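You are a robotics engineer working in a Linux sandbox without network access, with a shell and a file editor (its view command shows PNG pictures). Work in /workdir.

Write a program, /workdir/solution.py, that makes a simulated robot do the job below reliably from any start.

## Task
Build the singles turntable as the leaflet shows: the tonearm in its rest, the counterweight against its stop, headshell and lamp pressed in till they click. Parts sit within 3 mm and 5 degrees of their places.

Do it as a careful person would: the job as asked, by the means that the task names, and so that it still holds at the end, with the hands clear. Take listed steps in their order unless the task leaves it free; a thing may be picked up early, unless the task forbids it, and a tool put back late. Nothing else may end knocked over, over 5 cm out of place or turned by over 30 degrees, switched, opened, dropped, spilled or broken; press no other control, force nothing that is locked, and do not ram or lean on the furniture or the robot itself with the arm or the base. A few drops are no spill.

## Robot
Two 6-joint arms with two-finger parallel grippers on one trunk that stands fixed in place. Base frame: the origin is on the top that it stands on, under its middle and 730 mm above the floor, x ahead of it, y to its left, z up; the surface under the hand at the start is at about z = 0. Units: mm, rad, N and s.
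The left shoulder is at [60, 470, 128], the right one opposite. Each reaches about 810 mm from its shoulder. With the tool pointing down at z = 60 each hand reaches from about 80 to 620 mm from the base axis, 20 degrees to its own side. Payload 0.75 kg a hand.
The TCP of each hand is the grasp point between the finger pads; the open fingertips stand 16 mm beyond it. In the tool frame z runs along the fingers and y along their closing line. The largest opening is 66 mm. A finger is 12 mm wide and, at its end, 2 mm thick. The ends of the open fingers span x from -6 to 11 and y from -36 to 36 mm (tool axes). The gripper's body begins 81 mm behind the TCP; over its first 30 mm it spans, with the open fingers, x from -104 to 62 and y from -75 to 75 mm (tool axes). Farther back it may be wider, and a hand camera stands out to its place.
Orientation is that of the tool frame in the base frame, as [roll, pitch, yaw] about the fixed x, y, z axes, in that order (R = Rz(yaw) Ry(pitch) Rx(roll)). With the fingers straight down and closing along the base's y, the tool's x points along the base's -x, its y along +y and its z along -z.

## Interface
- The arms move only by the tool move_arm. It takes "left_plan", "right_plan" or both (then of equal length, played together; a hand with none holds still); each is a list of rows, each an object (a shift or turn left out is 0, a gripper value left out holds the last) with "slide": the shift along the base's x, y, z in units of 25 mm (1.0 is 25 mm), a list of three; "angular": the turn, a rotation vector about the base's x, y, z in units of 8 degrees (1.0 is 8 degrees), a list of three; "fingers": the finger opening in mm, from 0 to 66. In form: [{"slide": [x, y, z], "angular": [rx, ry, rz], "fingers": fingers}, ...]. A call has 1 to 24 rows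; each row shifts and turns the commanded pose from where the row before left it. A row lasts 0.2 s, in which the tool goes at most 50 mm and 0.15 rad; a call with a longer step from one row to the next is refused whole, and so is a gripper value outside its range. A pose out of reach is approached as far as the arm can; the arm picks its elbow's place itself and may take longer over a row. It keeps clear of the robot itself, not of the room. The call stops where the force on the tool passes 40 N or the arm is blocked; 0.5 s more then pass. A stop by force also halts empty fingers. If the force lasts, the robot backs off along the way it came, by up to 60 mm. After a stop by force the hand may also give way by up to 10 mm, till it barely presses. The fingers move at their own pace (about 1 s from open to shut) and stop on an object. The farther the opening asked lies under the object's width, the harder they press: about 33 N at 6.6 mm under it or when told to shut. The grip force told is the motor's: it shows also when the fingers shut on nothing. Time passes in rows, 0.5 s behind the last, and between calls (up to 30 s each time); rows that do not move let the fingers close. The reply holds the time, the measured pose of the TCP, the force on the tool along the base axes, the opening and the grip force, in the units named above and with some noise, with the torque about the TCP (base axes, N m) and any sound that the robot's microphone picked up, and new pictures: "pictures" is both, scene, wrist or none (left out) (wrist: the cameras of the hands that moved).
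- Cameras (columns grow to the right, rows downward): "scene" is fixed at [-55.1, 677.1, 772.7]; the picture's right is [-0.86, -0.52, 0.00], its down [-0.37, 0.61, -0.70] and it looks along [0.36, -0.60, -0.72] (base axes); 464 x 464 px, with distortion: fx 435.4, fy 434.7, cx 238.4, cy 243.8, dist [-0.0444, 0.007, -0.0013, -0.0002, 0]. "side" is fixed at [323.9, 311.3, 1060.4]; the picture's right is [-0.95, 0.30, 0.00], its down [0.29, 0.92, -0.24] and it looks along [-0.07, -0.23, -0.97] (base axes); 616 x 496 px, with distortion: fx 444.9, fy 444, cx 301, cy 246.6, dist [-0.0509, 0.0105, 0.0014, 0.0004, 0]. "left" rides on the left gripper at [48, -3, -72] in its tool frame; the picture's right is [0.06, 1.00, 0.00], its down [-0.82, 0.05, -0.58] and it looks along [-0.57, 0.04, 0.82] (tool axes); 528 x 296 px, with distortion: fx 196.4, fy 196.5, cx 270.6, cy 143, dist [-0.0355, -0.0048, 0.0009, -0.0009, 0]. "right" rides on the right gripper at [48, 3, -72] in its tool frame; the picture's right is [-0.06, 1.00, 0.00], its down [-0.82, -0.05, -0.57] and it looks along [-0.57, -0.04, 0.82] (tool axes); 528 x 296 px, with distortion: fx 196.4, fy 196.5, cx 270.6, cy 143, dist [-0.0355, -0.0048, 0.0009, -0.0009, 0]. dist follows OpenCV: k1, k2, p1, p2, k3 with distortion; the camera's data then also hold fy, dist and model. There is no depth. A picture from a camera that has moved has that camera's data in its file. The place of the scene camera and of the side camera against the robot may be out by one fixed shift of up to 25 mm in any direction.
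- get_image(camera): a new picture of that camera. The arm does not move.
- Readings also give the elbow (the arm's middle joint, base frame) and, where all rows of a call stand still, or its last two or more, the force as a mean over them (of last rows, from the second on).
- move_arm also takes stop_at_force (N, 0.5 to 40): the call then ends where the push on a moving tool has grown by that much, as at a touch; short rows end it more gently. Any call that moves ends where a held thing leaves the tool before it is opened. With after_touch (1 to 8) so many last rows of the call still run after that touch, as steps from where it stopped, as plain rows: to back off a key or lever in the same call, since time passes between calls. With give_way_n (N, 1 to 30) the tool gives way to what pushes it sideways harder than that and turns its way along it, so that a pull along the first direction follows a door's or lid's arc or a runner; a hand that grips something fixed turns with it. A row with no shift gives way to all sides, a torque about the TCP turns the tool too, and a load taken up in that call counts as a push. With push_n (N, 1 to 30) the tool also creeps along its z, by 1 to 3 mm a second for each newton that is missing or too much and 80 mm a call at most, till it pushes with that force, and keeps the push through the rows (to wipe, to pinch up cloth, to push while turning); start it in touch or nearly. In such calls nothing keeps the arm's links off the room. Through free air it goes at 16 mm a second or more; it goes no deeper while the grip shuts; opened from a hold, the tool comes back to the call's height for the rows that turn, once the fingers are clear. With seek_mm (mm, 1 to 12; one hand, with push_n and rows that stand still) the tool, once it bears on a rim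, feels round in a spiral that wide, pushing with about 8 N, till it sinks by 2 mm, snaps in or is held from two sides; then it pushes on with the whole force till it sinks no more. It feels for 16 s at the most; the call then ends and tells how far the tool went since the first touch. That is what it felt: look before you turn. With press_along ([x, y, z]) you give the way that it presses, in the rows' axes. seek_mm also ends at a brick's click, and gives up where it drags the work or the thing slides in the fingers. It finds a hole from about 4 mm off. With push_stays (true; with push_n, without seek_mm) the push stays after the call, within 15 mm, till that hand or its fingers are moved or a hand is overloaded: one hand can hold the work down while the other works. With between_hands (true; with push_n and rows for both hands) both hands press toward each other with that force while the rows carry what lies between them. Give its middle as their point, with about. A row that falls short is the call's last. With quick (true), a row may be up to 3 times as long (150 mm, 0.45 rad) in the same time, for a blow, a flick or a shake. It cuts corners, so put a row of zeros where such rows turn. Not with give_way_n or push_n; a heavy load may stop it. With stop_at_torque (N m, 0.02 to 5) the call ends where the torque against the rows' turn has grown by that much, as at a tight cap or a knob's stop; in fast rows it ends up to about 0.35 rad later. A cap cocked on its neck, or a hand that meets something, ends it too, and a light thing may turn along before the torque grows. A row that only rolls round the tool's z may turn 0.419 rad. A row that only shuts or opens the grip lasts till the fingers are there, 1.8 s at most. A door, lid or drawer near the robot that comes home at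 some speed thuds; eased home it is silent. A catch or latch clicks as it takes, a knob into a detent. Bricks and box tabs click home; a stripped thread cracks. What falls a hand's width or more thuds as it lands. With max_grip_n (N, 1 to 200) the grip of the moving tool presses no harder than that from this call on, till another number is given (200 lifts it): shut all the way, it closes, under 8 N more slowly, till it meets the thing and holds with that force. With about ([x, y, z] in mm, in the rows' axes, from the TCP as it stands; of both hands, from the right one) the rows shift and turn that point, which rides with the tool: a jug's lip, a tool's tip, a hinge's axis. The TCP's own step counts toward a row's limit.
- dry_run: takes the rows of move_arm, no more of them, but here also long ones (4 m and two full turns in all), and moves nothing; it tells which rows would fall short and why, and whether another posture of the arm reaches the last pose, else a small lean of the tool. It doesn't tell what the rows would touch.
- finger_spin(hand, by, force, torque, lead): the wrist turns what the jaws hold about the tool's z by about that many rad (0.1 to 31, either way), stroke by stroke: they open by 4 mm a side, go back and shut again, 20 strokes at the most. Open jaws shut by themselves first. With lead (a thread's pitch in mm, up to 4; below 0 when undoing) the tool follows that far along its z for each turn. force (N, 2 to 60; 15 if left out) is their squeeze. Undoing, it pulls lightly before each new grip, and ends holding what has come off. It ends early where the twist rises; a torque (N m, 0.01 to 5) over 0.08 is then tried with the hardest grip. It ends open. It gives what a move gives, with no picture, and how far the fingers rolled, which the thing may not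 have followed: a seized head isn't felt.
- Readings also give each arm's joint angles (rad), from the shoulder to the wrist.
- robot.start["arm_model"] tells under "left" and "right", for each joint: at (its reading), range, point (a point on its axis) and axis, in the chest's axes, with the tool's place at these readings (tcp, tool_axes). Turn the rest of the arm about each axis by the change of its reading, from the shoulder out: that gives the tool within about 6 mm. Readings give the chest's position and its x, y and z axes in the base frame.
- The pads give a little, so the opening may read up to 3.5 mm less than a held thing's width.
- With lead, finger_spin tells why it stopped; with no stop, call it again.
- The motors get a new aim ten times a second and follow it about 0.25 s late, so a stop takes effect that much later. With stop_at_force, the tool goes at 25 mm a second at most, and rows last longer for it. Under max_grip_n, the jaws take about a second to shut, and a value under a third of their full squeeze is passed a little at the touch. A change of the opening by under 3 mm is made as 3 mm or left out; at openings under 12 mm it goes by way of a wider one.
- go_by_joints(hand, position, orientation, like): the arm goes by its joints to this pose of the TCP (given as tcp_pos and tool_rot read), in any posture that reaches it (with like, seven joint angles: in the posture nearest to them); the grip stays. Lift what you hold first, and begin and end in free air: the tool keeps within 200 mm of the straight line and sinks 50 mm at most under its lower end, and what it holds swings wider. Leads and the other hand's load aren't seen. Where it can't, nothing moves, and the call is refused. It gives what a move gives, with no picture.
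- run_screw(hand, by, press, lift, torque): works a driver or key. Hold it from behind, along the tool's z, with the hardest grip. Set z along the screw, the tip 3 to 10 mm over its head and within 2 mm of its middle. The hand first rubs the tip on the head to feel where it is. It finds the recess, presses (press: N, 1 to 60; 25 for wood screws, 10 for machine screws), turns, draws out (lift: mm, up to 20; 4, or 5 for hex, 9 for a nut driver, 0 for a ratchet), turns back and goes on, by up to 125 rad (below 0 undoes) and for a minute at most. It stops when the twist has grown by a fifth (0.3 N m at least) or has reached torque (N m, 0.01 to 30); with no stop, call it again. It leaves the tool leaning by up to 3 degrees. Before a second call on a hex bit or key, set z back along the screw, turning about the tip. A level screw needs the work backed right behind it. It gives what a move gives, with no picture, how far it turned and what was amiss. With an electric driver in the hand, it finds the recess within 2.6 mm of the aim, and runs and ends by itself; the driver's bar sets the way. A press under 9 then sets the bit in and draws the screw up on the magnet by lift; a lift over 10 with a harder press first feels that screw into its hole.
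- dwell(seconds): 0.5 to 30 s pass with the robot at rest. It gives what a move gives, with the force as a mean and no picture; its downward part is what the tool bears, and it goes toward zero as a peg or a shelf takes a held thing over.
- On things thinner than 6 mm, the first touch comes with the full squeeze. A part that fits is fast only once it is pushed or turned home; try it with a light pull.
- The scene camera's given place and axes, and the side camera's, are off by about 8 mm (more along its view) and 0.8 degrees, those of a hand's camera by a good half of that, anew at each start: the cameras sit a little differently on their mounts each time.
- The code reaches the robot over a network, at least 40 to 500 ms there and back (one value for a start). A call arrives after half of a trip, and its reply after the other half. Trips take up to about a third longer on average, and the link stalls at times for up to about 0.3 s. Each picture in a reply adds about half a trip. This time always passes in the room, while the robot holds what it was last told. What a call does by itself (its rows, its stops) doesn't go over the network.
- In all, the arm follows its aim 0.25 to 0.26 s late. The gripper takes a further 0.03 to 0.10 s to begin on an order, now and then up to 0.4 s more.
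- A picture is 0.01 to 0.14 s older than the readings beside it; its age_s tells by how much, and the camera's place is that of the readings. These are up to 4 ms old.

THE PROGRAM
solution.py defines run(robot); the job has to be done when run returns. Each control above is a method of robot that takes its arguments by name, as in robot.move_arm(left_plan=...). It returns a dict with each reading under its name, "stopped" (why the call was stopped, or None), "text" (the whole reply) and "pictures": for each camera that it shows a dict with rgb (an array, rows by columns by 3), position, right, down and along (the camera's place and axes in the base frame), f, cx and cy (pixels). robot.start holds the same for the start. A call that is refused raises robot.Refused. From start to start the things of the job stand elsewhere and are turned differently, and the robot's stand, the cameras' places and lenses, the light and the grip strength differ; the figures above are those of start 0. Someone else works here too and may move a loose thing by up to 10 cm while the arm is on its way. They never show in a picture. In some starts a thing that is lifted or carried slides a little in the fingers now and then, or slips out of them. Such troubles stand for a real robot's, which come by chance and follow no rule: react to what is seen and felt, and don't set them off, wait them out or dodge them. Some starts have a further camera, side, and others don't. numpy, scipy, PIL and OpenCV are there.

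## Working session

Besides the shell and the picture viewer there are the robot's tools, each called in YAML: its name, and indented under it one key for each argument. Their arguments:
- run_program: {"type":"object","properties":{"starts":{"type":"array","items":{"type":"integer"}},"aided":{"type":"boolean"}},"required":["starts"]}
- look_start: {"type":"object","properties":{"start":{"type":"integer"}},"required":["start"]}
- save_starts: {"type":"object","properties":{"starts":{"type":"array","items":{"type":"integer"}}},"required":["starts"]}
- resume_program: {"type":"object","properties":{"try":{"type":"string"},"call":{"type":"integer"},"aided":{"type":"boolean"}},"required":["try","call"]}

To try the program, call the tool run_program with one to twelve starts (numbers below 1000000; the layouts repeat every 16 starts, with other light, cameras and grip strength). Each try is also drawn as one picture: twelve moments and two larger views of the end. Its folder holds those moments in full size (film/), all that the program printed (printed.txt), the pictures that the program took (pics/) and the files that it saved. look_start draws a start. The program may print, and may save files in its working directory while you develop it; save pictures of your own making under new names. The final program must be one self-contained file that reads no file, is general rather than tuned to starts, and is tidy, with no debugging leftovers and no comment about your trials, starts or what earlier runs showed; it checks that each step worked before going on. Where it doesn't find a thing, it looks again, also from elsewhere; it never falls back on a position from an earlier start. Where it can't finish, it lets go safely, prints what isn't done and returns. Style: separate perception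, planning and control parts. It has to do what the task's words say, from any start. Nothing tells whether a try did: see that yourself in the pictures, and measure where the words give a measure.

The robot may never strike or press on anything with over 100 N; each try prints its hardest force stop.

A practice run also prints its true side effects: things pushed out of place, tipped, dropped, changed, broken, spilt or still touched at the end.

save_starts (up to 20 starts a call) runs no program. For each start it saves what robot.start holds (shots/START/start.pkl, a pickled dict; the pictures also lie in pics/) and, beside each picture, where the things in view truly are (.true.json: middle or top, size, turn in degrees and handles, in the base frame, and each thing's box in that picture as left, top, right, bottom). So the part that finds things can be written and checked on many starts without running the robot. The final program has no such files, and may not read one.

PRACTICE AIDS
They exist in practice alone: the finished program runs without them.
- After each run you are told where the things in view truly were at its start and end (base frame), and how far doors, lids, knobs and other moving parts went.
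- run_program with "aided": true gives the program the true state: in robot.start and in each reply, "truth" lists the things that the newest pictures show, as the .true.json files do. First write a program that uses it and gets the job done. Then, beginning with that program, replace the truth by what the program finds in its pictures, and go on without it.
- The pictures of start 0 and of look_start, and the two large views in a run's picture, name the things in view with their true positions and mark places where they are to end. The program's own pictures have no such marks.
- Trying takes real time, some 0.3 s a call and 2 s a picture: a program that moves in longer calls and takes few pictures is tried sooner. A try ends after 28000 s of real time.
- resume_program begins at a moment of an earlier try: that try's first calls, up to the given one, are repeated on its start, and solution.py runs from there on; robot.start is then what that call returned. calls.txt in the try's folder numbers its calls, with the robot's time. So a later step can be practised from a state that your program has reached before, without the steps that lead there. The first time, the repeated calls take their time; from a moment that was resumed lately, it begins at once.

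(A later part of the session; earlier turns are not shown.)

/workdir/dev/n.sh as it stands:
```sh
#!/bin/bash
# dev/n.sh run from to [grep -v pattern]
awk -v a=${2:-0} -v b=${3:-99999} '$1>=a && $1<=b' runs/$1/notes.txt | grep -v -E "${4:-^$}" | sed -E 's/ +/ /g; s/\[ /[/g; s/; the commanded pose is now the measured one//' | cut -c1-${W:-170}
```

```bash
cd /workdir && cat src/40_find.py; cat dev/m.sh; cat dev/trace.py dev/hooks.py | head -220; cat dev/core.py
```

```text
RANDOM = np.random.default_rng(1)
WORK_AREA = np.array([[-40, -640], [760, 640]])
SEARCH_SPOTS = [np.array([x, y, 10]) for x in (70, 200, 330, 460) for y in range(-585, 586, 130)]
SIGHT = 420
UPRIGHT = ("plinth", "board", "leaflet")


class Evidence:
    """What a view shows beyond the things that are known: for each material, its log odds at each pixel."""

    def __init__(self, world, view, without=()):
        self.picture, self.camera = view.picture, world.camera(view)
        things = list(world.scene(view, without).values())
        measure_cast(self.picture, things, self.camera)
        shape = self.picture.rgb.shape[:2]
        rays = self.picture.all_rays @ self.camera.R.T
        hits = cast(things, self.camera.t, rays)
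        places = self.camera.t + rays * hits.distance[:, None]
        within = np.all((places[:, :2] > WORK_AREA[0]) & (places[:, :2] < WORK_AREA[1]), 1)
        material = np.where(within, hits.material, UNKNOWN).reshape(shape).astype(np.uint8)
        self.rays, self.places = rays.reshape(*shape, 3), places.reshape(*shape, 3)
        self.depth = cv2.erode(hits.distance.reshape(shape).astype(np.float32), np.ones((3, 3)))
        self.tones = self.picture.tones(self.picture.smooth)
        near = np.ones((5, 5), np.uint8)
        murky = (cv2.dilate(material, near) != cv2.erode(material, near)) | (material >= PAPER)
        chances = np.array([np.exp(likeness(self.tones, m) + TONE_PEAK[m]) for m in range(UNKNOWN + 1)])
        otherwise = np.exp(self._expected(material)) + 0.04 * chances.sum(0)
        self.odds = np.log(chances / otherwise + 0.1).astype(np.float32)
        self.odds[:, murky] = np.minimum(self.odds[:, murky], 0)

    def _expected(self, material):
        """The log likelihood of each pixel if it shows what is known; large surfaces are held to their own shade."""
        broad = likeness(self.tones, material)
        expected = broad + TONE_PEAK[material]
        for surface in (TABLE, WOOD, TEAL, MAT):
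            own = material == surface
            weights = own * np.exp(broad / 3)
            for _ in range(2):
                sums = cv2.boxFilter(np.dstack([self.tones * weights[..., None], weights]), -1, (31, 31))
                shade = (sums[..., :3] + 0.02 * TONE_MEAN[surface]) / (sums[..., 3:] + 0.02)
                miss = (self.tones - shade) @ TONE_WHITENING[surface].T
                miss[..., 0] *= np.where(miss[..., 0] < 0, 0.7, 2.0)
                local = -4 * np.log1p((miss ** 2).sum(-1) / 5)
                weights = own * np.exp((broad + local) / 3)
            expected[own] = local[own] + TONE_PEAK[surface]
        return expected

    def rate(self, shape, Rs, ts, blur):
        """About the summed log odds of the pixels that the shape would cover, for many poses at once."""
        score = np.zeros(len(ts))
        centres = self.camera.inv(ts + Rs @ shape.centre)
        margin = -shape.reach * self.picture.focal[0] / np.maximum(centres[:, 2:], 30)
        shown = np.flatnonzero((centres[:, 2] > 30) & (np.linalg.norm(centres, axis=1) < SIGHT + shape.reach)
                               & self.picture.holds(self.picture.project(centres), margin))
        if not len(shown):
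            return score
        spots, seen = shape.spots
        Rs, ts = (self.camera.R.T @ Rs[shown]).astype(np.float32), self.camera.inv(ts[shown]).astype(np.float32)
        points = spots[:, :3].astype(np.float32) @ Rs.transpose(0, 2, 1) + ts[:, None]
        eyes = -np.einsum("nij,ni->nj", Rs, ts)
        distance = np.linalg.norm(points, axis=-1)
        facing = (eyes @ spots[:, 3:6].T - (spots[:, :3] * spots[:, 3:6]).sum(1)).clip(0)
        area = spots[0, 7] * facing * self.picture.focal[0] ** 2 / np.maximum(points[..., 2], 30) ** 3
        area *= seen[((eyes - shape.centre) @ shape.SIDES.T).argmax(1)] & (points[..., 2] > 30)
        pixels = self.picture.project(points).astype(np.float32)
        area *= cv2.remap(self.depth, pixels, None, cv2.INTER_NEAREST) > distance - 8
        for material in np.unique(spots[:, 6]).astype(int):
            own = spots[:, 6] == material
            odds = cv2.dilate(self.odds[material], np.ones((3, 3))) if blur > 1.2 else self.odds[material]
            odds = cv2.GaussianBlur(odds, (0, 0), blur)
            values = cv2.remap(odds, np.ascontiguousarray(pixels[:, own]), None, cv2.INTER_LINEAR)
            score[shown] += (values * area[:, own]).sum(1)
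        return score

    def judge(self, shape, pose, camera):
        """The summed log odds of the pixels that the shape covers, seen from camera, and how many they are."""
        pose = self.camera @ camera.inv @ pose
        offset = pose(shape.centre) - self.camera.t
        near = self.rays @ offset > np.sqrt(max(offset @ offset - shape.reach ** 2, 0))
        hits = cast([(shape.solids, pose)], self.camera.t, self.rays[near].astype(float))
        shown = (hits.owner == 0) & (hits.distance < self.depth[near] + 4) & ~np.isin(hits.material, NONDESCRIPT)
        odds = self.odds[:, near][hits.material[shown], shown]
        return np.array([odds.sum(), len(odds)], float)

    def propose(self, shape, Rs):
        """For each rotation a place that lays a spot of the shape on a likely pixel, about as if it rested there."""
        spots = shape.spots[0]
        picked = spots[RANDOM.integers(len(spots), size=len(Rs))]
        ts = np.full((len(Rs), 3), np.nan)
        lowest = (Rs[:, 2] @ spots[:, :3].T).min(1)
        for material in np.unique(picked[:, 6]).astype(int):
            own = np.flatnonzero(picked[:, 6] == material)
            chance = cv2.GaussianBlur(self.odds[material], (0, 0), 1.2).clip(0).ravel().astype(float) ** 2
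            if chance.sum() > 1:
                pixels = RANDOM.choice(len(chance), len(own), p=chance / chance.sum())
                rays, behind = self.rays.reshape(-1, 3)[pixels], self.places.reshape(-1, 3)[pixels]
                offsets = np.einsum("nij,nj->ni", Rs[own], picked[own, :3])
                floor = np.where(RANDOM.random(len(own)) < 0.6, behind[:, 2], RANDOM.choice([0, 16, DECK], len(own)))
                way = (floor + offsets[:, 2] - lowest[own] - self.camera.t[2]) / np.minimum(rays[:, 2], -0.1)
                ts[own] = self.camera.t + rays * way[:, None] - offsets
        return ts


def random_rotations(count, upright):
    """Any heading; unless upright, half of them lie on one of the thing's six sides and half are anyhow."""
    yaws = Rotation.from_rotvec(RANDOM.uniform(0, 2 * np.pi, (count, 1)) * Z).as_matrix()
    if upright:
        return yaws
    sides = np.array([swing(side, Z) for side in (Z, Z, -Z, X, -X, Y, -Y)])
    anyhow = Rotation.from_quat(RANDOM.normal(size=(count, 4))).as_matrix()
    return np.where(RANDOM.random((count, 1, 1)) < 0.5, yaws @ sides[RANDOM.integers(7, size=count)], anyhow)


def distinct(shape, Rs, ts, scores, count, apart):
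    """The indices of the best poses that differ from each other by so many mm at the thing's ends."""
    probes = shape.centre + shape.reach * (np.array([Z, -Z]) if shape.is_round else np.array([X, -X, Y]))
    marks = (probes @ Rs.transpose(0, 2, 1) + ts[:, None]).reshape(len(ts), -1) / np.sqrt(len(probes))
    left, chosen = np.argsort(-scores), []
    while len(left) and len(chosen) < count:
        chosen.append(left[0])
        left = left[np.linalg.norm(marks[left] - marks[left[0]], axis=1) > apart]
    return np.array(chosen)


def climb(shape, evidence, Rs, ts, upright=False, count=4):
    """From many guesses, the few poses at which the shape explains the evidence best, the best first."""
    def rate(Rs, ts, blur):
        return sum(each.rate(shape, Rs, ts, blur) for each in evidence)

    freedom = np.array([1, 1, 0, 0, 0, 1] if upright else [1] * 6)
    size = np.sqrt(shape.reach / 30)
    scores = rate(Rs, ts, 2.0)
    for keep, children, stride, blur in ((80, 16, 5, 2), (50, 24, 3.5, 1.5), (30, 30, 2.5, 1), (20, 40, 1.6, 1),
                                         (12, 50, 1.1, 0.7), (10, 50, 0.7, 0.7)):
        best = distinct(shape, Rs, ts, scores, keep, 6 * size)
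        Rs, ts = np.repeat(Rs[best], children, 0), np.repeat(ts[best], children, 0)
        steps = RANDOM.normal(size=(len(ts), 6)) * freedom * stride * size * RANDOM.uniform(0.3, 1.2, (len(ts), 1))
        steps[::children] = 0
        centres = ts + Rs @ shape.centre + steps[:, :3]
        Rs = Rotation.from_rotvec(1.6 * steps[:, 3:] / shape.reach).as_matrix() @ Rs
        ts = centres - Rs @ shape.centre
        scores = rate(Rs, ts, blur)
        best = np.arange(0, len(ts), children) + scores.reshape(-1, children).argmax(1)
        Rs, ts, scores = Rs[best], ts[best], scores[best]
    return [Pose(Rs[i], ts[i]) for i in distinct(shape, Rs, ts, scores, count, 10 * size)]


def guesses(shape, evidence, upright=False, near=None, within=np.inf, count=4):
    """Likely poses of a thing that rests somewhere in view."""
    Rs = random_rotations(len(evidence) * (12000 // len(evidence)), upright)
    ts = np.vstack([each.propose(shape, share) for each, share in zip(evidence, np.split(Rs, len(evidence)))])
    if upright:
        ts[:, 2] *= 0
    centres = (ts + Rs @ shape.centre)[:, :2]
    good = np.all((centres > WORK_AREA[0]) & (centres < WORK_AREA[1]), 1)
    if near is not None:
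        good &= np.linalg.norm(centres - near[:2], axis=1) < within
    good = np.flatnonzero(good)
    good = RANDOM.permutation(good)[:4000]
    return climb(shape, evidence, Rs[good], ts[good], upright, count) if len(good) else []


@dataclass
class Sighting:
    """A pose of a thing, with the estimate that holds it and how well the views bear it out."""
    world: World
    support: Support
    odds: float
    pixels: float
    merit: float

    @property
    def promising(self):
        return self.merit > 3 and self.odds > 0

    @property
    def sound(self):
        return self.support.share > 0.4 and self.odds > 0.1 * self.pixels > 0


def weigh(world, name, pose, views, evidence, rounds):
    """Try a pose of a thing that stands free: fit it to the views in a copy of the world, and rate the result."""
    world, shape = world.copy(), SHAPES[name]
    if name in UPRIGHT:
        world.put(name, pose, SLIDING, share=2.5)
    else:
        world.put(name, pose, TUMBLING)
    support = world.fit(views, [name], rounds)[name]
    pose = world.mean[name]
    odds, pixels = sum(each.judge(shape, pose, world.camera(view)) for each, view in zip(evidence, views))
    gap = min([height_over_table(shape, pose)]
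              + [gap_between((shape, pose), other) for other in world.standing([name] + world.children(name)).values()])
    merit = odds / 25 + support.count * (support.share - 0.4) - min(max(abs(gap) - 1, 0) ** 2, 40)
    return Sighting(world, support, odds, pixels, merit)


def flipped(name, pose):
    middle = Pose(t=BULK[name] * Z)
    return pose @ middle @ Pose(turn(X, 180)) @ middle.inv


def sight(world, name, views, near=None, within=np.inf, rounds=NEAR):
    """The likely poses of a thing that stands free somewhere in the views, the likeliest first."""
    evidence = [Evidence(world, view, [name] + world.children(name)) for view in views]
    shape = STOCKED_BOARD if name == "board" and name not in world.parent else SHAPES[name]
    poses = guesses(shape, evidence, name in UPRIGHT, near, within)
    if name == "platter":
        poses = poses[:2] + guesses(shape, evidence, True, near, within, count=2)
    if name in world.parent:
        poses.append(world.pose(name))
    found = [weigh(world, name, pose, views, evidence, rounds) for pose in poses]
    for _ in range(2 if found and name in BULK else 0):
        best = max(found, key=lambda each: each.merit).world.pose(name)
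        level = Pose(swing(best.R[:, 2], np.sign(best.R[2, 2]) * Z))
        middle = Pose(t=best(BULK[name] * Z))
        for pose in (flipped(name, best), middle @ level @ middle.inv @ best):
            found.append(weigh(world, name, pose, views, evidence, rounds))
    return sorted(found, key=lambda each: -each.merit)


def match(world, view, names):
    """A copy of the world that is fitted to the named things and the fingers in a view, and each one's support."""
    def attempt(rounds):
        trial = world.copy()
        support = trial.fit([view], names + sum(FINGER_NAMES.values(), []), rounds)
        return sum(each.share * each.count for each in support.values()), trial, support

    best = attempt(NEAR)
    if best[0] < 0.6 * sum(each.count for each in best[2].values()):
        wide = attempt(FAR[1:])
        best = wide if wide[0] > 1.05 * best[0] else best
    return best[1:]


def track(world, view, name, support):
    """A pose of a thing, within its slack, that the view bears out clearly better than the known one; or None."""
    spreads = np.sqrt(np.diag(world.slack[name]))
    wide = spreads * np.repeat([1, SHAPES[name].reach], 3) > 3
    best, least = None, max(support.share + 0.12, 0.5)
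    for step in [np.zeros(6), *(1.5 * sign * row for row in np.diag(spreads)[wide] for sign in (-1, 1))]:
        trial = world.copy()
        trial.loosen(name)
        trial.mean[name] = trial.mean[name].nudged(step)
        found = trial.fit([view], [name] + world.children(name), FAR[1:])[name]
        if found.share > least and found.count > 0.7 * support.count:
            best, least = trial.mean[name], found.share
        if best and least > 0.7:
            break
    if not best and support.denies and world.parent[name] is None:
        found = sight(world, name, [view], world.centre(name), 140, FAR[1:])
        if found[0].sound and found[0].support.count > 30 and not found[0].support.weak:
            best = found[0].world.mean[name]
    return best


def observe(world, view, without=()):
    """Take in a view, follow things that have shifted, and tell each thing's support. A denied one stays as it was."""
    world.add_view(view)
    names = [name for name in world.parent if name not in without]
    fitted, support = match(world, view, names)
    for name in sorted(names, key=lambda name: -support[name].count):
        pose = support[name].weak and track(fitted, view, name, support[name])
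        if pose:
            world.mean[name] = pose
            world.loosen(name)
            fitted, support = match(world, view, names)
    if any(support[name].denies for name in names):
        fitted = match(world, view, [name for name in names if not support[name].denies])[0]
    world.adopt(fitted)
    return support
#!/bin/bash
# dev/m.sh run from to [keep-supports regex] [grep -v]: compact notes
dev/n.sh $1 $2 $3 "=track [a-z]+ *$|${5:-^$}" | cat >/dev/null
awk -v a=${2:-0} -v b=${3:-99999} '$1>=a && $1<=b' runs/$1/notes.txt | grep -v -E "=track [a-z]+ *$|${5:-^$}" | python -c "
import sys,re
keep='${4:-zzz}'
for l in sys.stdin:
    l=re.sub(r'\b(plin|boar|plat|tone|weig|hub|adap|leaf|head|lamp)(\d+)/\d+!? ?',lambda m:m[0] if re.search(keep,m[1]) or '!' in m[0] else '',l)
    l=re.sub(r' +',' ',l).replace('[ ','[').replace('true-est','t-e').replace(' tilt ',' t'); l=re.sub(r' \(\d+s\)| yaw \S+| [a-z]+ at ',' ',l)
    print(l.rstrip()[:${W:-170}])
"
# dev harness: records calls, traces job steps, replays an earlier record before going live
import pickle as _pickle, traceback as _tb, time as _time, json as _json, os as _os
np.set_printoptions(precision=1,suppress=True,linewidth=220)
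_TRUE={'spoked platter':'platter','spindle hub':'hub','tonearm':'tonearm','centre adapter':'adapter','counterweight':'weight','headshell':'headshell','stylus lamp':'lamp','turntable plinth':'plinth','parts board':'board','turntable leaflet':'leaflet'}
class Done(BaseException): pass
class Rec:
    def __init__(s,robot,old=None):
        s.robot=robot; s.old=old or []; s.start=old[0][2] if old else robot.start; s.Refused=robot.Refused if robot else ValueError
        s.log=[('start',{},s.start)]; s.notes=[]; s.depth=0; s.t0=_time.time(); s.truth={}; s.snaps=[]
    def __getattr__(s,n):
        def g(**k):
            if len(s.log)<len(s.old):
                n0,k0,r=s.old[len(s.log)]
                if n0!=n or set(k0)!=set(k): raise Done(f'replay differs at {len(s.log)}: {n0} {set(k0)} / {n} {set(k)}')
            elif s.robot is None: raise Done('end of record')
            else:
                try: r=getattr(s.robot,n)(**k)
                except s.Refused as e: r=('refused',str(e))
            s.log.append((n,k,r))
            if isinstance(r,tuple): s.note('REFUSED',r[1][:200]); raise s.Refused(r[1])
            for t in r.get('truth') or []: s.truth[_TRUE.get(t['name'],t['name'])]=t
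            lines=[l for l in r.get('text','').split('\n') if l and not l.startswith(('time_s','left_','right_','chest','truth','left joints','right joints','stopped in'))]
            if n!='get_image' and (lines or r.get('stopped')): s.note('>>',(r.get('stopped') or '').replace('; the commanded pose is now the measured one','').replace('stopped in ',''),' | '.join(lines)[:400])
            return r
        return g
    def note(s,*a):
        line=f'{len(s.log)-1:4d} '+' '*s.depth+' '.join(str(x) for x in a); s.notes.append(line)
        if s.robot is None and _os.environ.get('V'): print(line,flush=True)
    def save(s):
        for n,k,r in s.log:
            if isinstance(r,dict):
                for p in r.get('pictures',{}).values(): p['rgb']=np.asarray(p['rgb'],np.uint8)
        _pickle.dump((s.log,s.notes),open('rec.pkl','wb')); open('notes.txt','w').write('\n'.join(s.notes)+'\n')
REC=None; JOB=None
def _short(v):
    if isinstance(v,Stance): return f"<{v.hand} w{v.grip.width:g} d{v.grip.spot[2]:g} lean{degrees_between(v.tool.R[:,2],-Z):.0f} op{v.opening:.0f} c{v.cost:.1f}>"
    if isinstance(v,Misfit): return f'aside {v.aside:.1f} short {v.short:.1f} tilt {v.tilt:.1f}'
    if isinstance(v,Support): return f'{v.share*100:.0f}/{v.count:.0f}'
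    if isinstance(v,Handover): return _short(v.giving)+_short(v.taking)+f' c{v.cost:.1f}'
    if isinstance(v,Pose): return str(v.t)
    if isinstance(v,(float,np.floating)): return f'{v:.2f}'
    if isinstance(v,tuple): return ' '.join(map(_short,v))
    if isinstance(v,(str,int,bool,np.bool_)): return str(v)
    if isinstance(v,dict) and v and isinstance(next(iter(v.values())),Support): return ' '.join(f'{k[:4]}{s.share*100:.0f}/{s.count:.0f}'+'!'*int(s.denies) for k,s in v.items() if s.count>8 and 'finger' not in k)
    if isinstance(v,list) and v and isinstance(v[0],Sighting): return ' '.join(f'[m{f.merit:.0f} s{f.support.share:.2f}/{f.support.count:.0f} o{f.odds/max(f.pixels,1):.1f}]' for f in v[:3])
    return ''
def _where(name):
    W=JOB.world
    if name not in W.parent: return '-'
    P=JOB.motion.pose(name); c=P(SHAPES[name].centre)
    out=f'{name} at {c} tilt {degrees_between(P.R[:,2],Z):.1f}'
    if name in REC.truth: t=REC.truth[name]; out+=f" true-est {np.array(t['centre'])-c} tilt {t['tilt']} yaw {t['yaw']}"
    return out
def _trace(owner,name,enter=False,after=None):
    f=owner[name] if isinstance(owner,dict) else getattr(owner,name,None)
    if f is None: return
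    def g(*a,**k):
        label=name+' '+' '.join(x for x in a if isinstance(x,str)); t=_time.time()
        if enter: REC.note(label,f'({_time.time()-REC.t0:.0f}s)'); REC.depth+=1
        try: r=f(*a,**k)
        except Unable as e:
            if not hasattr(e,'noted'): e.noted=1; REC.note('UNABLE',label,':',e)
            raise
        except Exception:
            if name in ('fit','review','put_down','withdraw','survey'): REC.note('CRASH',_tb.format_exc()[-700:].replace('\n',' / '))
            raise
        finally: REC.depth-=enter
        extra=after(a,r) if after else ''
        if not enter or _short(r) or extra: REC.note('='+label,_short(r),extra,f'{_time.time()-t:.0f}s' if _time.time()-t>5 and not enter else '')
        return r
    if isinstance(owner,dict): owner[name]=g
    else: setattr(owner,name,g)
def _held(a,r):
    W=JOB.world; n=[n for n,p in W.parent.items() if p==a[1]]
    return '' if not n else f'| held {W.mean[n[0]].t} ax {W.mean[n[0]].R[:,2]*57.3} gap {JOB.arms.gap(a[1])} | '+_where(n[0])
import io as _io
class _P(_pickle.Pickler):
    def persistent_id(s,o): return o.__name__ if isinstance(o,type) and globals().get(o.__name__) is o and o.__module__==Pose.__module__ else 'REC' if o is REC else None
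class _U(_pickle.Unpickler):
    def persistent_load(s,n): return globals()[n]
def snap(extra=None):
    if REC.robot is None: return
    for v in JOB.world.views: vars(v.picture).pop('all_rays',None)
    with open(f'snap{len(REC.log)-1}.pkl','wb') as f: _P(f).dump((vars(JOB),extra))
def _snapping(owner,name):
    f=getattr(owner,name)
    def g(*a,**k): snap((name,a[1:])); return f(*a,**k)
    setattr(owner,name,g)
exec(open('/workdir/dev/hooks.py').read())
_run=run
def run(robot,old=None,cfg=None):
    global REC
    cfg=cfg or (_json.load(open('/workdir/dev/cfg.json')) if robot else {})
    REC=Rec(robot,old); init=Job.__init__
    def grab(s,r):
        global JOB; JOB=s
        if not cfg.get('resume'): return init(s,r)
        state,extra=_U(open(f"/workdir/runs/{cfg['resume']}/snap{cfg['call']}.pkl",'rb')).load(); vars(s).update(state); s.seated=set(s.seated); s.clicked=set(state.get('clicked',state.get('pressed')))
        REC.log+=[('skipped',{},{})]*cfg['call']
        if cfg.get('exec'): exec(open('/workdir/dev/'+cfg['exec']).read(),globals()); experiment(s,*extra[1])
    Job.__init__=grab
    try: _run(REC)
    except Done as e: print(e)
    except Exception: REC.note(_tb.format_exc()[-900:]); print(_tb.format_exc().strip().split('\n')[-1])
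    Job.__init__=init
    if robot: REC.note('END',f'{_time.time()-REC.t0:.0f}s'); REC.save()
def _mis(a,r): return _short(JOB.misfit(a[1])) if a[1] in JOB.world.parent else ''
def _arm(a,r):
    h=a[1]; W=JOB.world; n=W.children(h)
    return f'{a[3]}N '+(_mis((0,n[0]),0) if n else str(JOB.motion.tool(h)(FINGERTIP)))+f' gap {a[0].gap(h)}'
def _push(a,r):
    h=a[1]; W=JOB.world; L=a[0].linkages[h]; d=L.pose(a[2]).step_to(L.pose(a[0].angles(h))); n=W.children(h)
    return f'{np.linalg.norm(a[3]):.0f}N off {d[:3]} {np.degrees(d[3:])} F{a[0].reply[h+"_ft_force"]} '+(_mis((0,n[0]),0) if n else '')
_trace(Scout,'survey',True); _trace(Job,'fit',True); _trace(Scout,'locate',True,lambda a,r:_where(a[1])); _trace(Scout,'look_across',True,lambda a,r:_where(a[1]))
for _n in ('take','hand_over','put_down','poke'): _trace(Job,_n,True,lambda a,r:_where(a[1]))
_trace(Job,'grasp',True,lambda a,r:f'gap {JOB.arms.gap(a[2].hand)}'); _trace(Job,'make_ready')
for _n in ('present','insert','release'): _trace(Job,_n,True,_mis)
_trace(Job,'withdraw',False,_mis)
_trace(Job,'sits',False,lambda a,r:_mis(a,r)+' '+_where(a[1]))
for _n in ('press','seek'): _trace(Arms,_n,False,_arm)
_trace(Arms,'push',False,_push)
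_trace(Scout,'look',False,_held); _trace(Motion,'home_in'); _trace(globals(),'sight'); _trace(globals(),'choose_grip'); _trace(globals(),'track')
for _n in ('fit','present'): _snapping(Job,_n)
_trace(Job,'review',True,lambda a,r:str(a[1] in JOB.seated))
import pickle,glob,sys,os,json,time
sys.path.insert(0,'/workdir/dev')
import build
from mont import mont
for _f,_t in build.parts(): exec(compile(_t,_f,'exec'))
np.set_printoptions(precision=2,suppress=True,linewidth=200)
def toolpose(r,h): return Pose(Rotation.from_euler('xyz',r[h+'_tool_rot']).as_matrix(),r[h+'_tcp_pos'])
TRUE={'spoked platter':'platter','spindle hub':'hub','tonearm':'tonearm','centre adapter':'adapter','counterweight':'weight','headshell':'headshell','stylus lamp':'lamp','turntable plinth':'plinth','parts board':'board','turntable leaflet':'leaflet'}
def truth(start):
    out={}
    for f in glob.glob(f'/workdir/shots/{start%16}/pics/*.true.json'):
        for t in json.load(open(f))['things']: out[TRUE[t['name']]]=t
    return out
def draw(pic,things,cam,scale=2,crop=None,label=''):
    e=Edges(pic,things,cam,range(len(things)),3,2.5)
    im=cv2.resize(pic.rgb[:,:,::-1].astype(np.uint8),None,fx=scale,fy=scale,interpolation=cv2.INTER_CUBIC)
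    for i,u in enumerate(e.pixel):
        cv2.circle(im,tuple(np.round((u+.5)*scale-.5).astype(int)),1 if scale>1.9 else 0,(255,0,255) if e.sides[i,0]!=e.sides[i,1] else (255,120,0),-1)
    if crop is not None:
        x,y,w,h=crop; x=int(np.clip(x-w/2,0,pic.size[0]-w)*scale); y=int(np.clip(y-h/2,0,pic.size[1]-h)*scale); im=im[y:y+int(h*scale),x:x+int(w*scale)].copy()
    cv2.putText(im,label,(2,12),0,0.45,(0,255,255))
    return im
def load_views(run,start):
    st=pickle.load(open(f'shots/{start%16}/start.pkl','rb')); L=pickle.load(open(f'runs/{run}/log.pkl','rb'))
    K={h:Linkage(st['arm_model'][h],Pose(np.array(st['chest axes']).T,st['chest position'])) for h in HANDS}
    V=[]; M={h:[] for h in HANDS}
    for tag,r in L:
        for h in HANDS:
            if h in r['pictures']:
                pic=Picture(r['pictures'][h]); M[h].append(toolpose(r,h).inv@pic.told)
                v=View(h,pic,{g:Posture(K[g].solve(toolpose(r,g),K[g].angles(r[g+'_joint angles'])),r[g+'_finger_gap']) for g in HANDS}); v.tag=tag; V.append(v)
    return World(K,{h:(M[h][0] if M[h] else Pose()) for h in HANDS}),V
def show(W,views,out='pics/m.png',cols=3,scale=1,name=None,size=(130,110)):
    ims=[]
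    for v in views:
        C=W.camera(v); crop=None if name is None else (*v.picture.project(C.inv(W.pose(name,v)(SHAPES[name].centre))),*size)
        ims.append(draw(v.picture,list(W.scene(v).values()),C,scale,crop,getattr(v,'tag','')[:22]))
    return mont(ims,cols,1,out) if out else ims
def load_rec(run):
    log,notes=pickle.load(open(f'runs/{run}/rec.pkl','rb')); return log,notes
def rec_views(run):
    log,_=load_rec(run); st=log[0][2]
    class R:
        start=st; Refused=ValueError
        def go_by_joints(**k): raise ValueError
    A=Arms(R); M={h:A.told[h].inv@Picture(st['pictures'][h]).told for h in HANDS}; V=[]
    for i,(n,k,r) in enumerate(log[1:],1):
        if isinstance(r,tuple): continue
        if 'left_tcp_pos' in r: A._read(r)
        for h in HANDS:
            if h in r.get('pictures',{}): v=View(h,Picture(r['pictures'][h]),A.postures); v.tag=str(i); v.call=i; V.append(v)
    return World(A.linkages,M),V
def load_snap(run,call):
    class U(pickle.Unpickler):
        def persistent_load(s,n): return globals().get(n)
    return U(open(f'runs/{run}/snap{call}.pkl','rb')).load()
```

```bash
cd /workdir && ls runs | tail -14; wc -l runs/021_*/notes.txt; grep -n -E "UNABLE|CRASH" runs/021_start10/notes.txt | cut -c1-140; grep -n -E "UNABLE|CRASH" runs/021_start11/notes.txt | cut -c1-140
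```

```text
017_start4
018_start4
019_start4
020_start2
021_start0
021_start1
021_start10
021_start11
021_start14
021_start15
021_start3
021_start5
021_start7
021_start9
   565 runs/021_start0/notes.txt
   436 runs/021_start1/notes.txt
   225 runs/021_start10/notes.txt
   217 runs/021_start11/notes.txt
  1111 runs/021_start14/notes.txt
   387 runs/021_start15/notes.txt
   376 runs/021_start3/notes.txt
   346 runs/021_start5/notes.txt
   429 runs/021_start7/notes.txt
    73 runs/021_start9/notes.txt
  4165 total
78:  86  UNABLE fit platter : the platter does not seem to sit right
108: 106    UNABLE look_across platter : no clear way for the arm
122: 117    UNABLE look_across platter : no clear way for the arm
152: 142    UNABLE look_across platter : no clear way for the arm
165: 153    UNABLE look_across platter : no clear way for the arm
178: 164    UNABLE look_across platter : no clear way for the arm
208: 190    UNABLE look_across platter : no clear way for the arm
220: 201    UNABLE look_across platter : no clear way for the arm
73:  88  UNABLE fit platter : the platter does not seem to sit right
101: 107    UNABLE look_across platter : no clear way for the arm
113: 119    UNABLE look_across platter : no clear way for the arm
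145: 143    UNABLE look_across platter : no clear way for the arm
157: 155    UNABLE look_across platter : no clear way for the arm
169: 167    UNABLE look_across platter : no clear way for the arm
200: 192    UNABLE look_across platter : no clear way for the arm
212: 204    UNABLE look_across platter : no clear way for the arm
```

```bash
cd /workdir && grep -n -E "UNABLE|CRASH" runs/021_start9/notes.txt | cut -c1-140; dev/m.sh 021_start9 0 200 hub | head -90
```

```text
34:  45   UNABLE take hub : the hub does not lie in the fingers as it should
45:  56   UNABLE hand_over hub : the hub does not lie in the fingers as it should
56:  68   UNABLE hand_over hub : the hub does not lie in the fingers as it should
59:  68  UNABLE put_down hub : there is no room to put the hub down
69:  80   UNABLE hand_over hub : the hub does not lie in the fingers as it should
72:  80  UNABLE put_down hub : there is no room to put the hub down
 2 survey
 25 =sight plinth [m11670 s0.72/1292 o2.9] [m8096 s0.40/1212 o2.1] [m8074 s0.41/1217 o2.1] 40s
 25 =sight board [m4766 s0.71/356 o2.6] [m4668 s0.57/349 o2.5] [m3973 s0.24/317 o2.2] 33s
 25 =sight leaflet [m3390 s0.74/64 o1.1] [m3390 s0.74/64 o1.1] [m3390 s0.73/64 o1.1] 36s
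 25 =sight platter [m325 s0.82/499 o0.3] [m323 s0.82/496 o0.3] [m261 s0.79/455 o0.3] 39s
 25 =sight hub [m267 s0.66/153 o2.3] [m267 s0.65/153 o2.3] [m267 s0.65/153 o2.3] 32s
 25 =sight adapter [m86 s0.70/115 o1.7] [m76 s0.66/96 o1.7] [m75 s0.65/98 o1.7] 20s
 25 =sight lamp [m21 s0.54/99 o0.4] [m-6 s0.39/90 o-0.3] [m-6 s0.39/90 o-0.3] 27s
 25 fit hub
 25 locate hub
 28 =look right
 30 =track lamp [322.6 -148.9 8.5]
 30 =look right
 30 =sight hub [m263 s0.72/97 o2.2] [m242 s0.67/94 o2.1] [m242 s0.67/94 o2.1]
 32 =look right
 35 =look right
 35 =sight hub [m659 s0.73/212 o2.4] [m639 s0.70/238 o2.3] [m629 s0.69/213 o2.3]
 35 =locate hub [382.8 -505.2 22.3] t123.6 t-e [0.2 -0.8 0.7] t122
 35 =sits hub False aside 588.5 short -1.9 t123.6 [382.8 -505.2 22.3] t123.6 t-e [0.2 -0.8 0.7] t122
 35 take hub
 35 =choose_grip hub <right w50 d4 lean4 op66 c0.1>
 35 grasp hub
 38 =look right hub79/105
 40 =look right hub73/139
 42 =home_in right 0.74
 43 =grasp hub [32.2 0. -15.6] gap 47.8
 45 =look right hub20/178! | held [32.2 0. -15.6] ax [-49.6 0. 28.7] gap 48.6 | [383.5 -504.9 65.8] t123.4 t-e [-0.5 -2.1 -8.8] t96
 45 UNABLE take hub : the hub does not lie in the fingers as it should
 45 =withdraw hub aside 588.5 short 41.5 t123.4
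 45 fit hub
 45 locate plinth
 48 =look left
 51 =look left
 51 =sight plinth [m5871 s0.81/324 o3.0] [m5870 s0.81/324 o3.0] [m5870 s0.81/324 o3.0]
 51 =locate plinth [268.9 3. 53.3] t0.0 t-e [6.1 -3. 0.7] t0
 51 hand_over hub
 56 =look right hub17/160! | held [32.2 0. -15.6] ax [-49.6 0. 28.7] gap 48.6 | [341.2 32.7 220.5] t60.0 t-e [5.8 3.3 -5.5] t33
 56 UNABLE hand_over hub : the hub does not lie in the fingers as it should
 56 =withdraw hub aside 80.7 short 171.5 t60.0
 56 fit hub
 56 locate plinth
 60 =look left
 63 =look left
 63 =sight plinth [m5898 s0.80/326 o3.0] [m5898 s0.80/326 o3.0] [m5898 s0.80/326 o3.0]
 63 =locate plinth [268.8 3.3 53.3] t0.0 t-e [6.2 -3.3 0.7] t0
 63 hand_over hub
 68 =look right hub15/158! | held [32.2 0. -15.6] ax [-49.6 0. 28.7] gap 48.4 | [339.2 31.8 219.2] t59.8 t-e [5.8 4.2 -6.2] t33
 68 UNABLE hand_over hub : the hub does not lie in the fingers as it should
 68 =withdraw hub aside 79.7 short 170.1 t59.8
 68 put_down hub
 68 UNABLE put_down hub : there is no room to put the hub down
 68 fit hub
 68 locate plinth
 72 =look left
 75 =look left
 75 =sight plinth [m5879 s0.81/330 o3.0] [m5879 s0.81/329 o3.0] [m5879 s0.81/329 o3.0]
 75 =locate plinth [268.7 3.3 53.3] t0.0 t-e [6.3 -3.3 0.7] t0
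 75 hand_over hub
 80 =look right hub18/159! | held [32.2 0. -15.6] ax [-49.6 0. 28.7] gap 48.0 | [340.3 33.2 219.1] t60.2 t-e [5.7 5.8 -10.1] t34
 80 UNABLE hand_over hub : the hub does not lie in the fingers as it should
 80 =withdraw hub aside 79.7 short 170.2 t60.2
 80 put_down hub
 80 UNABLE put_down hub : there is no room to put the hub down
 82 END 478s
```

```bash
cd /workdir && grep -n -E "UNABLE|CRASH" runs/021_start3/notes.txt | cut -c1-140; W=150 dev/m.sh 021_start3 25 400 'hub|adap|tone' '=sight|=look left *$|=look right *$|=push|=home_in|locate plinth' | head -230
```

```text
39:  52   UNABLE present hub : the hub has slipped out of the fingers
70:  84   UNABLE hand_over hub : the hub has slipped out of the fingers
214: 244  UNABLE make_ready adapter : the adapter cannot be seated as it is held
286: 317   UNABLE take tonearm : the tonearm has slipped out of the fingers
319: 347   UNABLE present tonearm : a pose is out of reach
320: 347 UNABLE withdraw tonearm : a pose is out of reach
337: 370  UNABLE make_ready tonearm : the tonearm cannot be seated as it is held
345: 379  UNABLE make_ready tonearm : the tonearm cannot be seated as it is held
371: 406  UNABLE make_ready tonearm : the tonearm cannot be seated as it is held
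 27 =look left adap76/41
 30 =track tonearm [375.5 -307.3 21.5]
 30 =look left tone50/35 adap59/29
 35 =look right adap66/56
 38 =look right adap78/59
 38 =locate hub [510.8 -37.9 24.4] t89.9 t-e [-3.8 -0.1 0.6] t90
 38 =sits hub False aside 284.1 short -12.9 t89.9 [510.8 -37.9 24.4] t89.9 t-e [-3.8 -0.1 0.6] t90
 38 take hub
 38 =choose_grip hub <left w50 d11 lean40 op66 c5.5>
 38 grasp hub
 43 =look left adap73/33 hub65/105
 45 =track leaflet [668.1 52.9 0. ]
 45 =look left adap68/19 hub67/135
 47 =grasp hub [-24. 0. 33.4] gap 48.5
 49 =look left adap78/31 hub56/166 | held [-25.4 0. 33.2] ax [44.6 0.2 -35.9] gap 48.5 | [510.1 -39. 71.1] t91.2 t-e [-3.1 0. -0.1] t90
 49 =take hub [510.1 -39. 71.1] t91.2 t-e [-3.1 0. -0.1] t90
 49 =make_ready hub <left w50 d11 lean51 op66 c5.7>
 49 present hub
 50 >> row 6 (left hand): the held thing left the tool
 52 UNABLE present hub : the hub has slipped out of the fingers
 52 fit hub
 55 =look left tone68/39 adap58/23
 58 =look left adap65/26
 58 locate hub
 61 =track tonearm [374.3 -308.7 23.3]
 61 =look left tone78/22 adap69/38
 64 =look left tone84/11
 68 =look right adap74/54
 70 =look right adap65/53
 70 =locate hub [465.3 -72.7 24.4] t90.0 t-e [-3.3 -0.3 0.6] t90
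 70 =sits hub False aside 288.2 short -12.8 t90.0 [465.3 -72.7 24.4] t90.0 t-e [-3.3 -0.3 0.6] t90
 70 take hub
 70 =choose_grip hub <right w50 d4 lean15 op66 c0.7>
 70 grasp hub
 72 =look right adap67/31 hub71/118
 74 =look right adap66/37 hub71/143
 79 =grasp hub [37.7 0. 5. ] gap 48.0
 81 =look right adap72/38 hub69/164 | held [38.2 -0. 5.8] ax [-57.3 0. -0.5] gap 48.0 | [464.6 -75.5 60.9] t90.1 t-e [-3.6 0.5 0.1] t91
 81 =take hub [464.6 -75.5 60.9] t90.1 t-e [-3.6 0.5 0.1] t91
 81 hand_over hub
 82 >> row 8 (right hand): the held thing left the tool
 84 UNABLE hand_over hub : the hub has slipped out of the fingers
 84 fit hub
 87 =look right adap75/28
 90 =look right
 90 locate hub
 93 =look right adap73/37
 96 =look right adap73/16
 98 =look right adap76/34
 100 =look right adap78/9
 102 =look right adap71/41
 105 =track leaflet [664.7 64.1 0.1]
 105 =look right adap69/14
 108 =look right
 108 =locate hub [551.1 40.1 25.3] t53.9 t-e [-3.1 -2.1 0.7] t54
 108 =sits hub False aside 237.1 short -25.8 t54.0 [551.1 40.1 25.3] t53.9 t-e [-3.1 -2.1 0.7] t54
 108 take hub
 108 =choose_grip hub <right w50 d13 lean35 op59 c8.8>
 108 grasp hub
 111 =look right hub68/103
 113 =look right hub68/127
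 119 =grasp hub [24.2 0. 37.1] gap 48.0
 121 =look right hub75/160 | held [24.3 0.2 35.2] ax [-36.8 -0.8 -43.9] gap 48.0 | [547.7 35.6 74.9] t54.9 t-e [-1.7 -0.6 1.1] t55
 121 =take hub [547.7 35.6 74.9] t54.9 t-e [-1.7 -0.6 1.1] t55
 121 =make_ready hub <right w50 d13 lean40 op66 c5.8>
 121 present hub
 124 =look right hub73/164 | held [24.2 0.2 35.1] ax [-36.9 -0.6 -43.8] gap 48.0 | [331. 138.2 105.5] t0.6 t-e [-2. -0.2 -1.5] t0
 124 look_across hub
 126 =look left hub66/72
 127 =look_across hub [330.3 136.6 108.1] t0.2 t-e [-1.3 1.4 -1.1] t1
 129 =look right hub72/164 | held [24.5 0.3 34.7] ax [-37. -0.9 -43.7] gap 48.0 | [332.7 141.7 97.5] t0.5 t-e [-1.7 0.3 -1.5] t1
 134 =present hub aside 1.1 short 28.2 t0.2
 134 insert hub
 136 =press right 4N aside 0.3 short 1.9 t0.2 gap 48.0
 137 =look right hub67/133 | held [24.4 0.3 34.9] ax [-37.2 -0.7 -43.5] gap 48.0 | [331.7 139.9 62.6] t0.4 t-e [-1.7 0.1 -0.6] t0
 139 =insert hub aside 0.9 short 1.7 t0.3
 139 release hub
 142 =look right hub75/99
 142 =release hub aside 0.3 short 1.0 t0.1
 142 =sits hub True aside 0.3 short 1.0 t0.1 [331.9 139.7 61.7] t0.1 t-e [-1.9 0.3 -0.7] t0
 142 fit platter
 142 locate platter
 148 =look left tone34/24 hub56/39
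 148 =locate platter [246.8 393.8 11.9] t0.2 t-e [0.2 1.2 0.1] t0
 148 =sits platter False aside 268.5 short -56.0 t0.3 [246.8 393.8 11.9] t0.2 t-e [0.2 1.2 0.1] t0
 148 take platter
 148 =choose_grip platter <left w40.3 d11 lean0 op58 c0.0>
 148 grasp platter
 151 =look left
 153 =look left
 155 =grasp platter [1.8 0. 28.8] gap 39.6
 157 =look left | held [2.2 0.1 28.2] ax [0.4 -0.4 -57.3] gap 39.6 | [245.5 393.5 55. ] t1.1 t-e [0.5 1.5 -0. ] t1
 157 =take platter [245.5 393.5 55. ] t1.1 t-e [0.5 1.5 -0. ] t1
 157 =make_ready platter <left w40.3 d11 lean1 op58 c1.9>
 157 present platter
 159 =look left adap61/15 hub58/27 | held [2.1 0.2 28.3] ax [0.4 -0.6 -57.3] gap 39.6 | [330.9 140.5 117.1] t0.8 t-e [-1.9 0.5 -0.1] t0
 161 =look left adap57/15 hub52/31 | held [1.8 0.3 28.5] ax [0.6 -0.9 -57.3] gap 39.6 | [332.5 139.3 108. ] t0.5 t-e [-2.5 -0.3 -1. ] t0
 166 =present platter aside 0.5 short 35.3 t0.4
 166 insert platter
 168 =press left 4N aside 1.1 short -1.3 t0.9 gap 39.6 6s
 169 =look left hub62/62 | held [1.8 0.2 29.1] ax [-0.5 -0.4 -57.3] gap 39.6 | [332.7 139.1 65.9] t0.5 t-e [-1.7 -0.1 0.1] t0
 171 =insert platter aside 0.8 short -2.4 t1.0
 171 release platter
 174 =look left adap65/18 hub64/46
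 174 =release platter aside 0.5 short -2.0 t0.2
 174 =sits platter True aside 0.5 short -2.0 t0.2 [331.2 140.3 66.5] t0.6 t-e [-1.2 0.7 -0.5] t0
 174 fit adapter
 174 locate adapter
 177 =look right
 179 =look right
 179 =locate adapter [484.8 -122.4 8.1] t0.4 t-e [-2.8 0.4 -0.1] t0
 179 =sits adapter False aside 303.2 short -82.3 t1.0 [484.8 -122.4 8.1] t0.4 t-e [-2.8 0.4 -0.1] t0
 179 take adapter
 179 =choose_grip adapter <right w37 d13 lean30 op55 c2.5> 15s
 179 grasp adapter
 182 =look right adap78/66
 184 =look right adap76/83
 186 =grasp adapter [7.1 0. 18.7] gap 35.3
 188 =look right adap70/96 | held [6. -0. 19.] ax [-25.2 -0.2 -51.4] gap 35.3 | [484.7 -121.9 51.3] t3.8 t-e [-2.7 -0.1 -0.3] t0
 188 =take adapter [484.7 -121.9 51.3] t3.8 t-e [-2.7 -0.1 -0.3] t0
 188 hand_over adapter
 191 =track adapter [-2.9 -0.1 23. ]
 191 =look right adap68/69 | held [-3.4 -0.2 23.7] ax [-18.5 0.2 -54.2] gap 35.0 | [333.5 -5.6 188.3] t95.5 t-e [-1.5 2.6 -1.3] t99
 191 grasp adapter
 194 =look left tone83/14 adap79/43
 196 =look left tone76/23 adap75/55
 199 =grasp adapter [2.7 0. -1.6] gap 35.3
 202 =look left tone77/51 adap63/95 | held [3.8 -0.2 -1. ] ax [-2.5 0.4 57.2] gap 35.3 | [331.6 -5.8 189.7] t97.3 t-e [-1.6 0.8 -0.7] t99
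 202 =hand_over adapter [331.6 -5.8 189.7] t97.3 t-e [-1.6 0.8 -0.7] t99
 202 hand_over adapter
 206 =look left tone76/42 adap62/106 | held [3.8 -0.3 -0.8] ax [-3.4 0.9 57.2] gap 35.3 | [339.1 -7.5 197.4] t105.8 t-e [-2.1 1.5 -0.4] t107
 206 grasp adapter
 209 =look right hub25/10 adap77/52
 211 =look right hub31/8 adap71/69
 214 =grasp adapter [5.2 0. 15.3] gap 35.5
 217 =look right adap54/95 | held [6.4 0. 15.6] ax [-26.3 -0.9 -50.9] gap 35.5 | [341.5 -6.9 204.3] t102.4 t-e [-2.5 1.9 -0.3] t107
 217 =hand_over adapter [341.5 -6.9 204.3] t102.4 t-e [-2.5 1.9 -0.3] t107
 217 hand_over adapter
 220 =look right adap55/101 | held [6.4 0. 15.7] ax [-26.9 -1.1 -50.6] gap 35.5 | [338.5 -7. 197.4] t103.4 t-e [-2.5 1. -0.4] t107
 220 grasp adapter
 222 =look left tone83/14 adap75/31
 224 =look left tone83/14 adap78/50
 226 =grasp adapter [3.5 0. -1.9] gap 35.3
 229 =look left tone78/36 adap62/97 | held [3. -0.2 -1.2] ax [-0.8 0.7 57.3] gap 35.3 | [338.1 -7.6 194.7] t104.6 t-e [-2.1 0.6 -0.7] t107
 229 =hand_over adapter [338.1 -7.6 194.7] t104.6 t-e [-2.1 0.6 -0.7] t107
 229 hand_over adapter
 233 =look left tone74/45 adap61/107 | held [3. -0.3 -0.9] ax [-1.4 1.1 57.3] gap 35.3 | [339.5 -8.3 197.9] t105.5 t-e [-2.5 1.3 0.1] t107
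 233 grasp adapter
 236 =look right hub43/11 adap77/54
 238 =look right adap75/66
 241 =grasp adapter [4.2 0. 15.5] gap 35.3
 244 =look right adap52/99 | held [5.8 -0. 15.9] ax [-26.6 -0.3 -50.7] gap 35.3 | [342. -8.2 204. ] t102.9 t-e [-2. 2.2 -1. ] t107
 244 =hand_over adapter [342. -8.2 204. ] t102.9 t-e [-2. 2.2 -1. ] t107
 244 UNABLE make_ready adapter : the adapter cannot be seated as it is held
 244 =withdraw adapter aside 157.0 short 114.2 t103.5
 244 fit adapter
 248 =look left tone75/19 hub72/28
 250 =look left hub72/31
 250 hand_over adapter
 255 =look right adap51/90 | held [4.9 -0. 18.1] ax [-27.6 -0.2 -50.2] gap 35.0 | [339. -4.6 196. ] t104.4 t-e [-3. 3.6 -2. ] t110
 255 grasp adapter
 257 =look left tone81/14 adap72/39
 259 =look left tone83/15 adap74/54
 261 =grasp adapter [4.1 0. -2.5] gap 35.5
 264 =look left tone76/41 adap59/99 | held [2.7 -0.2 -1.6] ax [-1.5 0.8 57.3] gap 35.5 | [341.2 -1.8 196.8] t105.7 t-e [-2.2 0.8 -0.8] t110
 264 =hand_over adapter [341.2 -1.8 196.8] t105.7 t-e [-2.2 0.8 -0.8] t110
 264 hand_over adapter
 268 =look left tone72/45 adap60/104 | held [2.8 -0.4 -1.5] ax [-2.3 1.6 57.2] gap 35.5 | [339. -8. 198.8] t105.9 t-e [-2. 1. -0.8] t109
 268 grasp adapter
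 271 =look right hub40/11 adap78/56
 273 =look right adap72/68
 276 =grasp adapter [4.5 0. 17. ] gap 35.3
 279 =look right adap49/83 | held [4.3 -0. 17.2] ax [-29.1 -0.9 -49.4] gap 35.3 | [339.9 -8.7 200. ] t106.1 t-e [-1.9 0.7 -1. ] t109
 279 =hand_over adapter [339.9 -8.7 200. ] t106.1 t-e [-1.9 0.7 -1. ] t109
 279 =make_ready adapter <right w37 d13 lean30 op55 c6.5> 64s
 279 present adapter
 283 =look right hub65/39 adap58/97 | held [3.5 -0. 17.6] ax [-26.2 -0.9 -51. ] gap 35.3 | [329.3 142.8 130.6] t3.4 t-e [-1.3 1.2 -2.6] t4
 283 look_across adapter
 285 =look left tone59/12 hub62/18 adap69/38
 286 =look_across adapter [328.5 143.1 125.7] t5.1 t-e [-1.5 0.9 -1.7] t4
 288 =look right hub52/40 adap54/91 | held [4.2 0. 17.4] ax [-29.4 -0.6 -49.2] gap 35.3 | [332.2 138.8 117.5] t4.0 t-e [-1.2 1.2 -1.5] t2
 290 =look right hub54/38 adap58/97 | held [3.5 0. 17.6] ax [-26.5 -0.8 -50.8] gap 35.3 | [331.4 139.8 118.6] t3.0 t-e [-1.4 1.2 -2.6] t4
 295 =present adapter aside 0.7 short 18.6 t0.3
 295 insert adapter
 297 =press right 4N aside 0.9 short 0.8 t1.2 gap 35.3 6s
 298 =look right hub42/47 adap43/85 | held [4. 0.1 17.4] ax [-28.3 -1.2 -49.8] gap 35.3 | [331.1 140. 88.4] t1.0 t-e [-1.1 1. -1.4] t5
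 300 =insert adapter aside 1.8 short 0.9 t2.2
 300 release adapter
 303 =look right hub60/32 adap72/56
 303 =release adapter aside 0.4 short -0.5 t0.3
 303 =sits adapter True aside 0.4 short -0.5 t0.3 [330.8 139. 87.4] t0.1 t-e [-0.8 1. -1.4] t0
 303 fit tonearm
 303 locate tonearm
 305 =look right
 307 =look right
 307 =locate tonearm [336.1 -309.3 45.2] t0.2 t-e [-3.1 2.3 -0.2] t90
 307 =sits tonearm False aside 307.8 short -45.4 t0.2 [336.1 -309.3 45.2] t0.2 t-e [-3.1 2.3 -0.2] t90
 307 take tonearm
 307 =choose_grip tonearm <right w25.8 d4 lean10 op44 c0.2>
 307 grasp tonearm
 310 =look right tone73/104
 312 =look right tone69/136
 314 =grasp tonearm [5.5 0. 24.1] gap 25.2
 315 >> row 8 (right hand): the held thing left the tool
 317 UNABLE take tonearm : the tonearm has slipped out of the fingers
 317 fit tonearm
 320 =look left hub74/22 adap77/27
 322 =look left hub69/22 adap66/24
 322 locate tonearm
 327 =look right
 329 =look right
 329 =locate tonearm [336.4 -308.7 44.7] t0.8 t-e [-3.4 1.7 0.3] t90
 329 =sits tonearm False aside 307.7 short -45.9 t0.8 [336.4 -308.7 44.7] t0.8 t-e [-3.4 1.7 0.3] t90
 329 take tonearm
 329 =choose_grip tonearm <right w25.8 d4 lean10 op44 c0.2>
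 329 grasp tonearm
 332 =look right tone73/102
 334 =look right tone74/136
 336 =grasp tonearm [5.3 0. 24.4] gap 25.2
 338 =look right tone39/142 | held [3.1 -0. 25.8] ax [-13.3 0.4 -55.7] gap 24.7 | [338.9 -309.4 90.4] t4.0 t-e [-6.9 2.4 -33.4] t95
 338 =take tonearm [338.9 -309.4 90.4] t4.0 t-e [-6.9 2.4 -33.4] t95
 338 =make_ready tonearm <right w25.8 d4 lean13 op44 c1.5>
 338 present tonearm
 340 =track tonearm [0. -0.2 40.8]
 340 =look right tone55/129 | held [-1.8 -0.1 44.4] ax [-5.4 0.7 -57. ] gap 24.7 | [372.8 -12.9 107.9] t8.5 t-e [0.2 -0.1 -20.9] t118
 340 look_across tonearm
 343 =look left tone20/94!
 345 =look_across tonearm [372.7 -10.8 107.8] t8.5 t-e [1.3 -0.2 -20.8] t119
 347 =track tonearm [-3.8 -0. 49. ]
 347 =look right tone79/100 | held [-7.4 -0. 48.7] ax [20.3 0.1 -53.6] gap 24.7 | [359.3 -9. 101.6] t26.3 t-e [0.7 1. -3.6] t119
```

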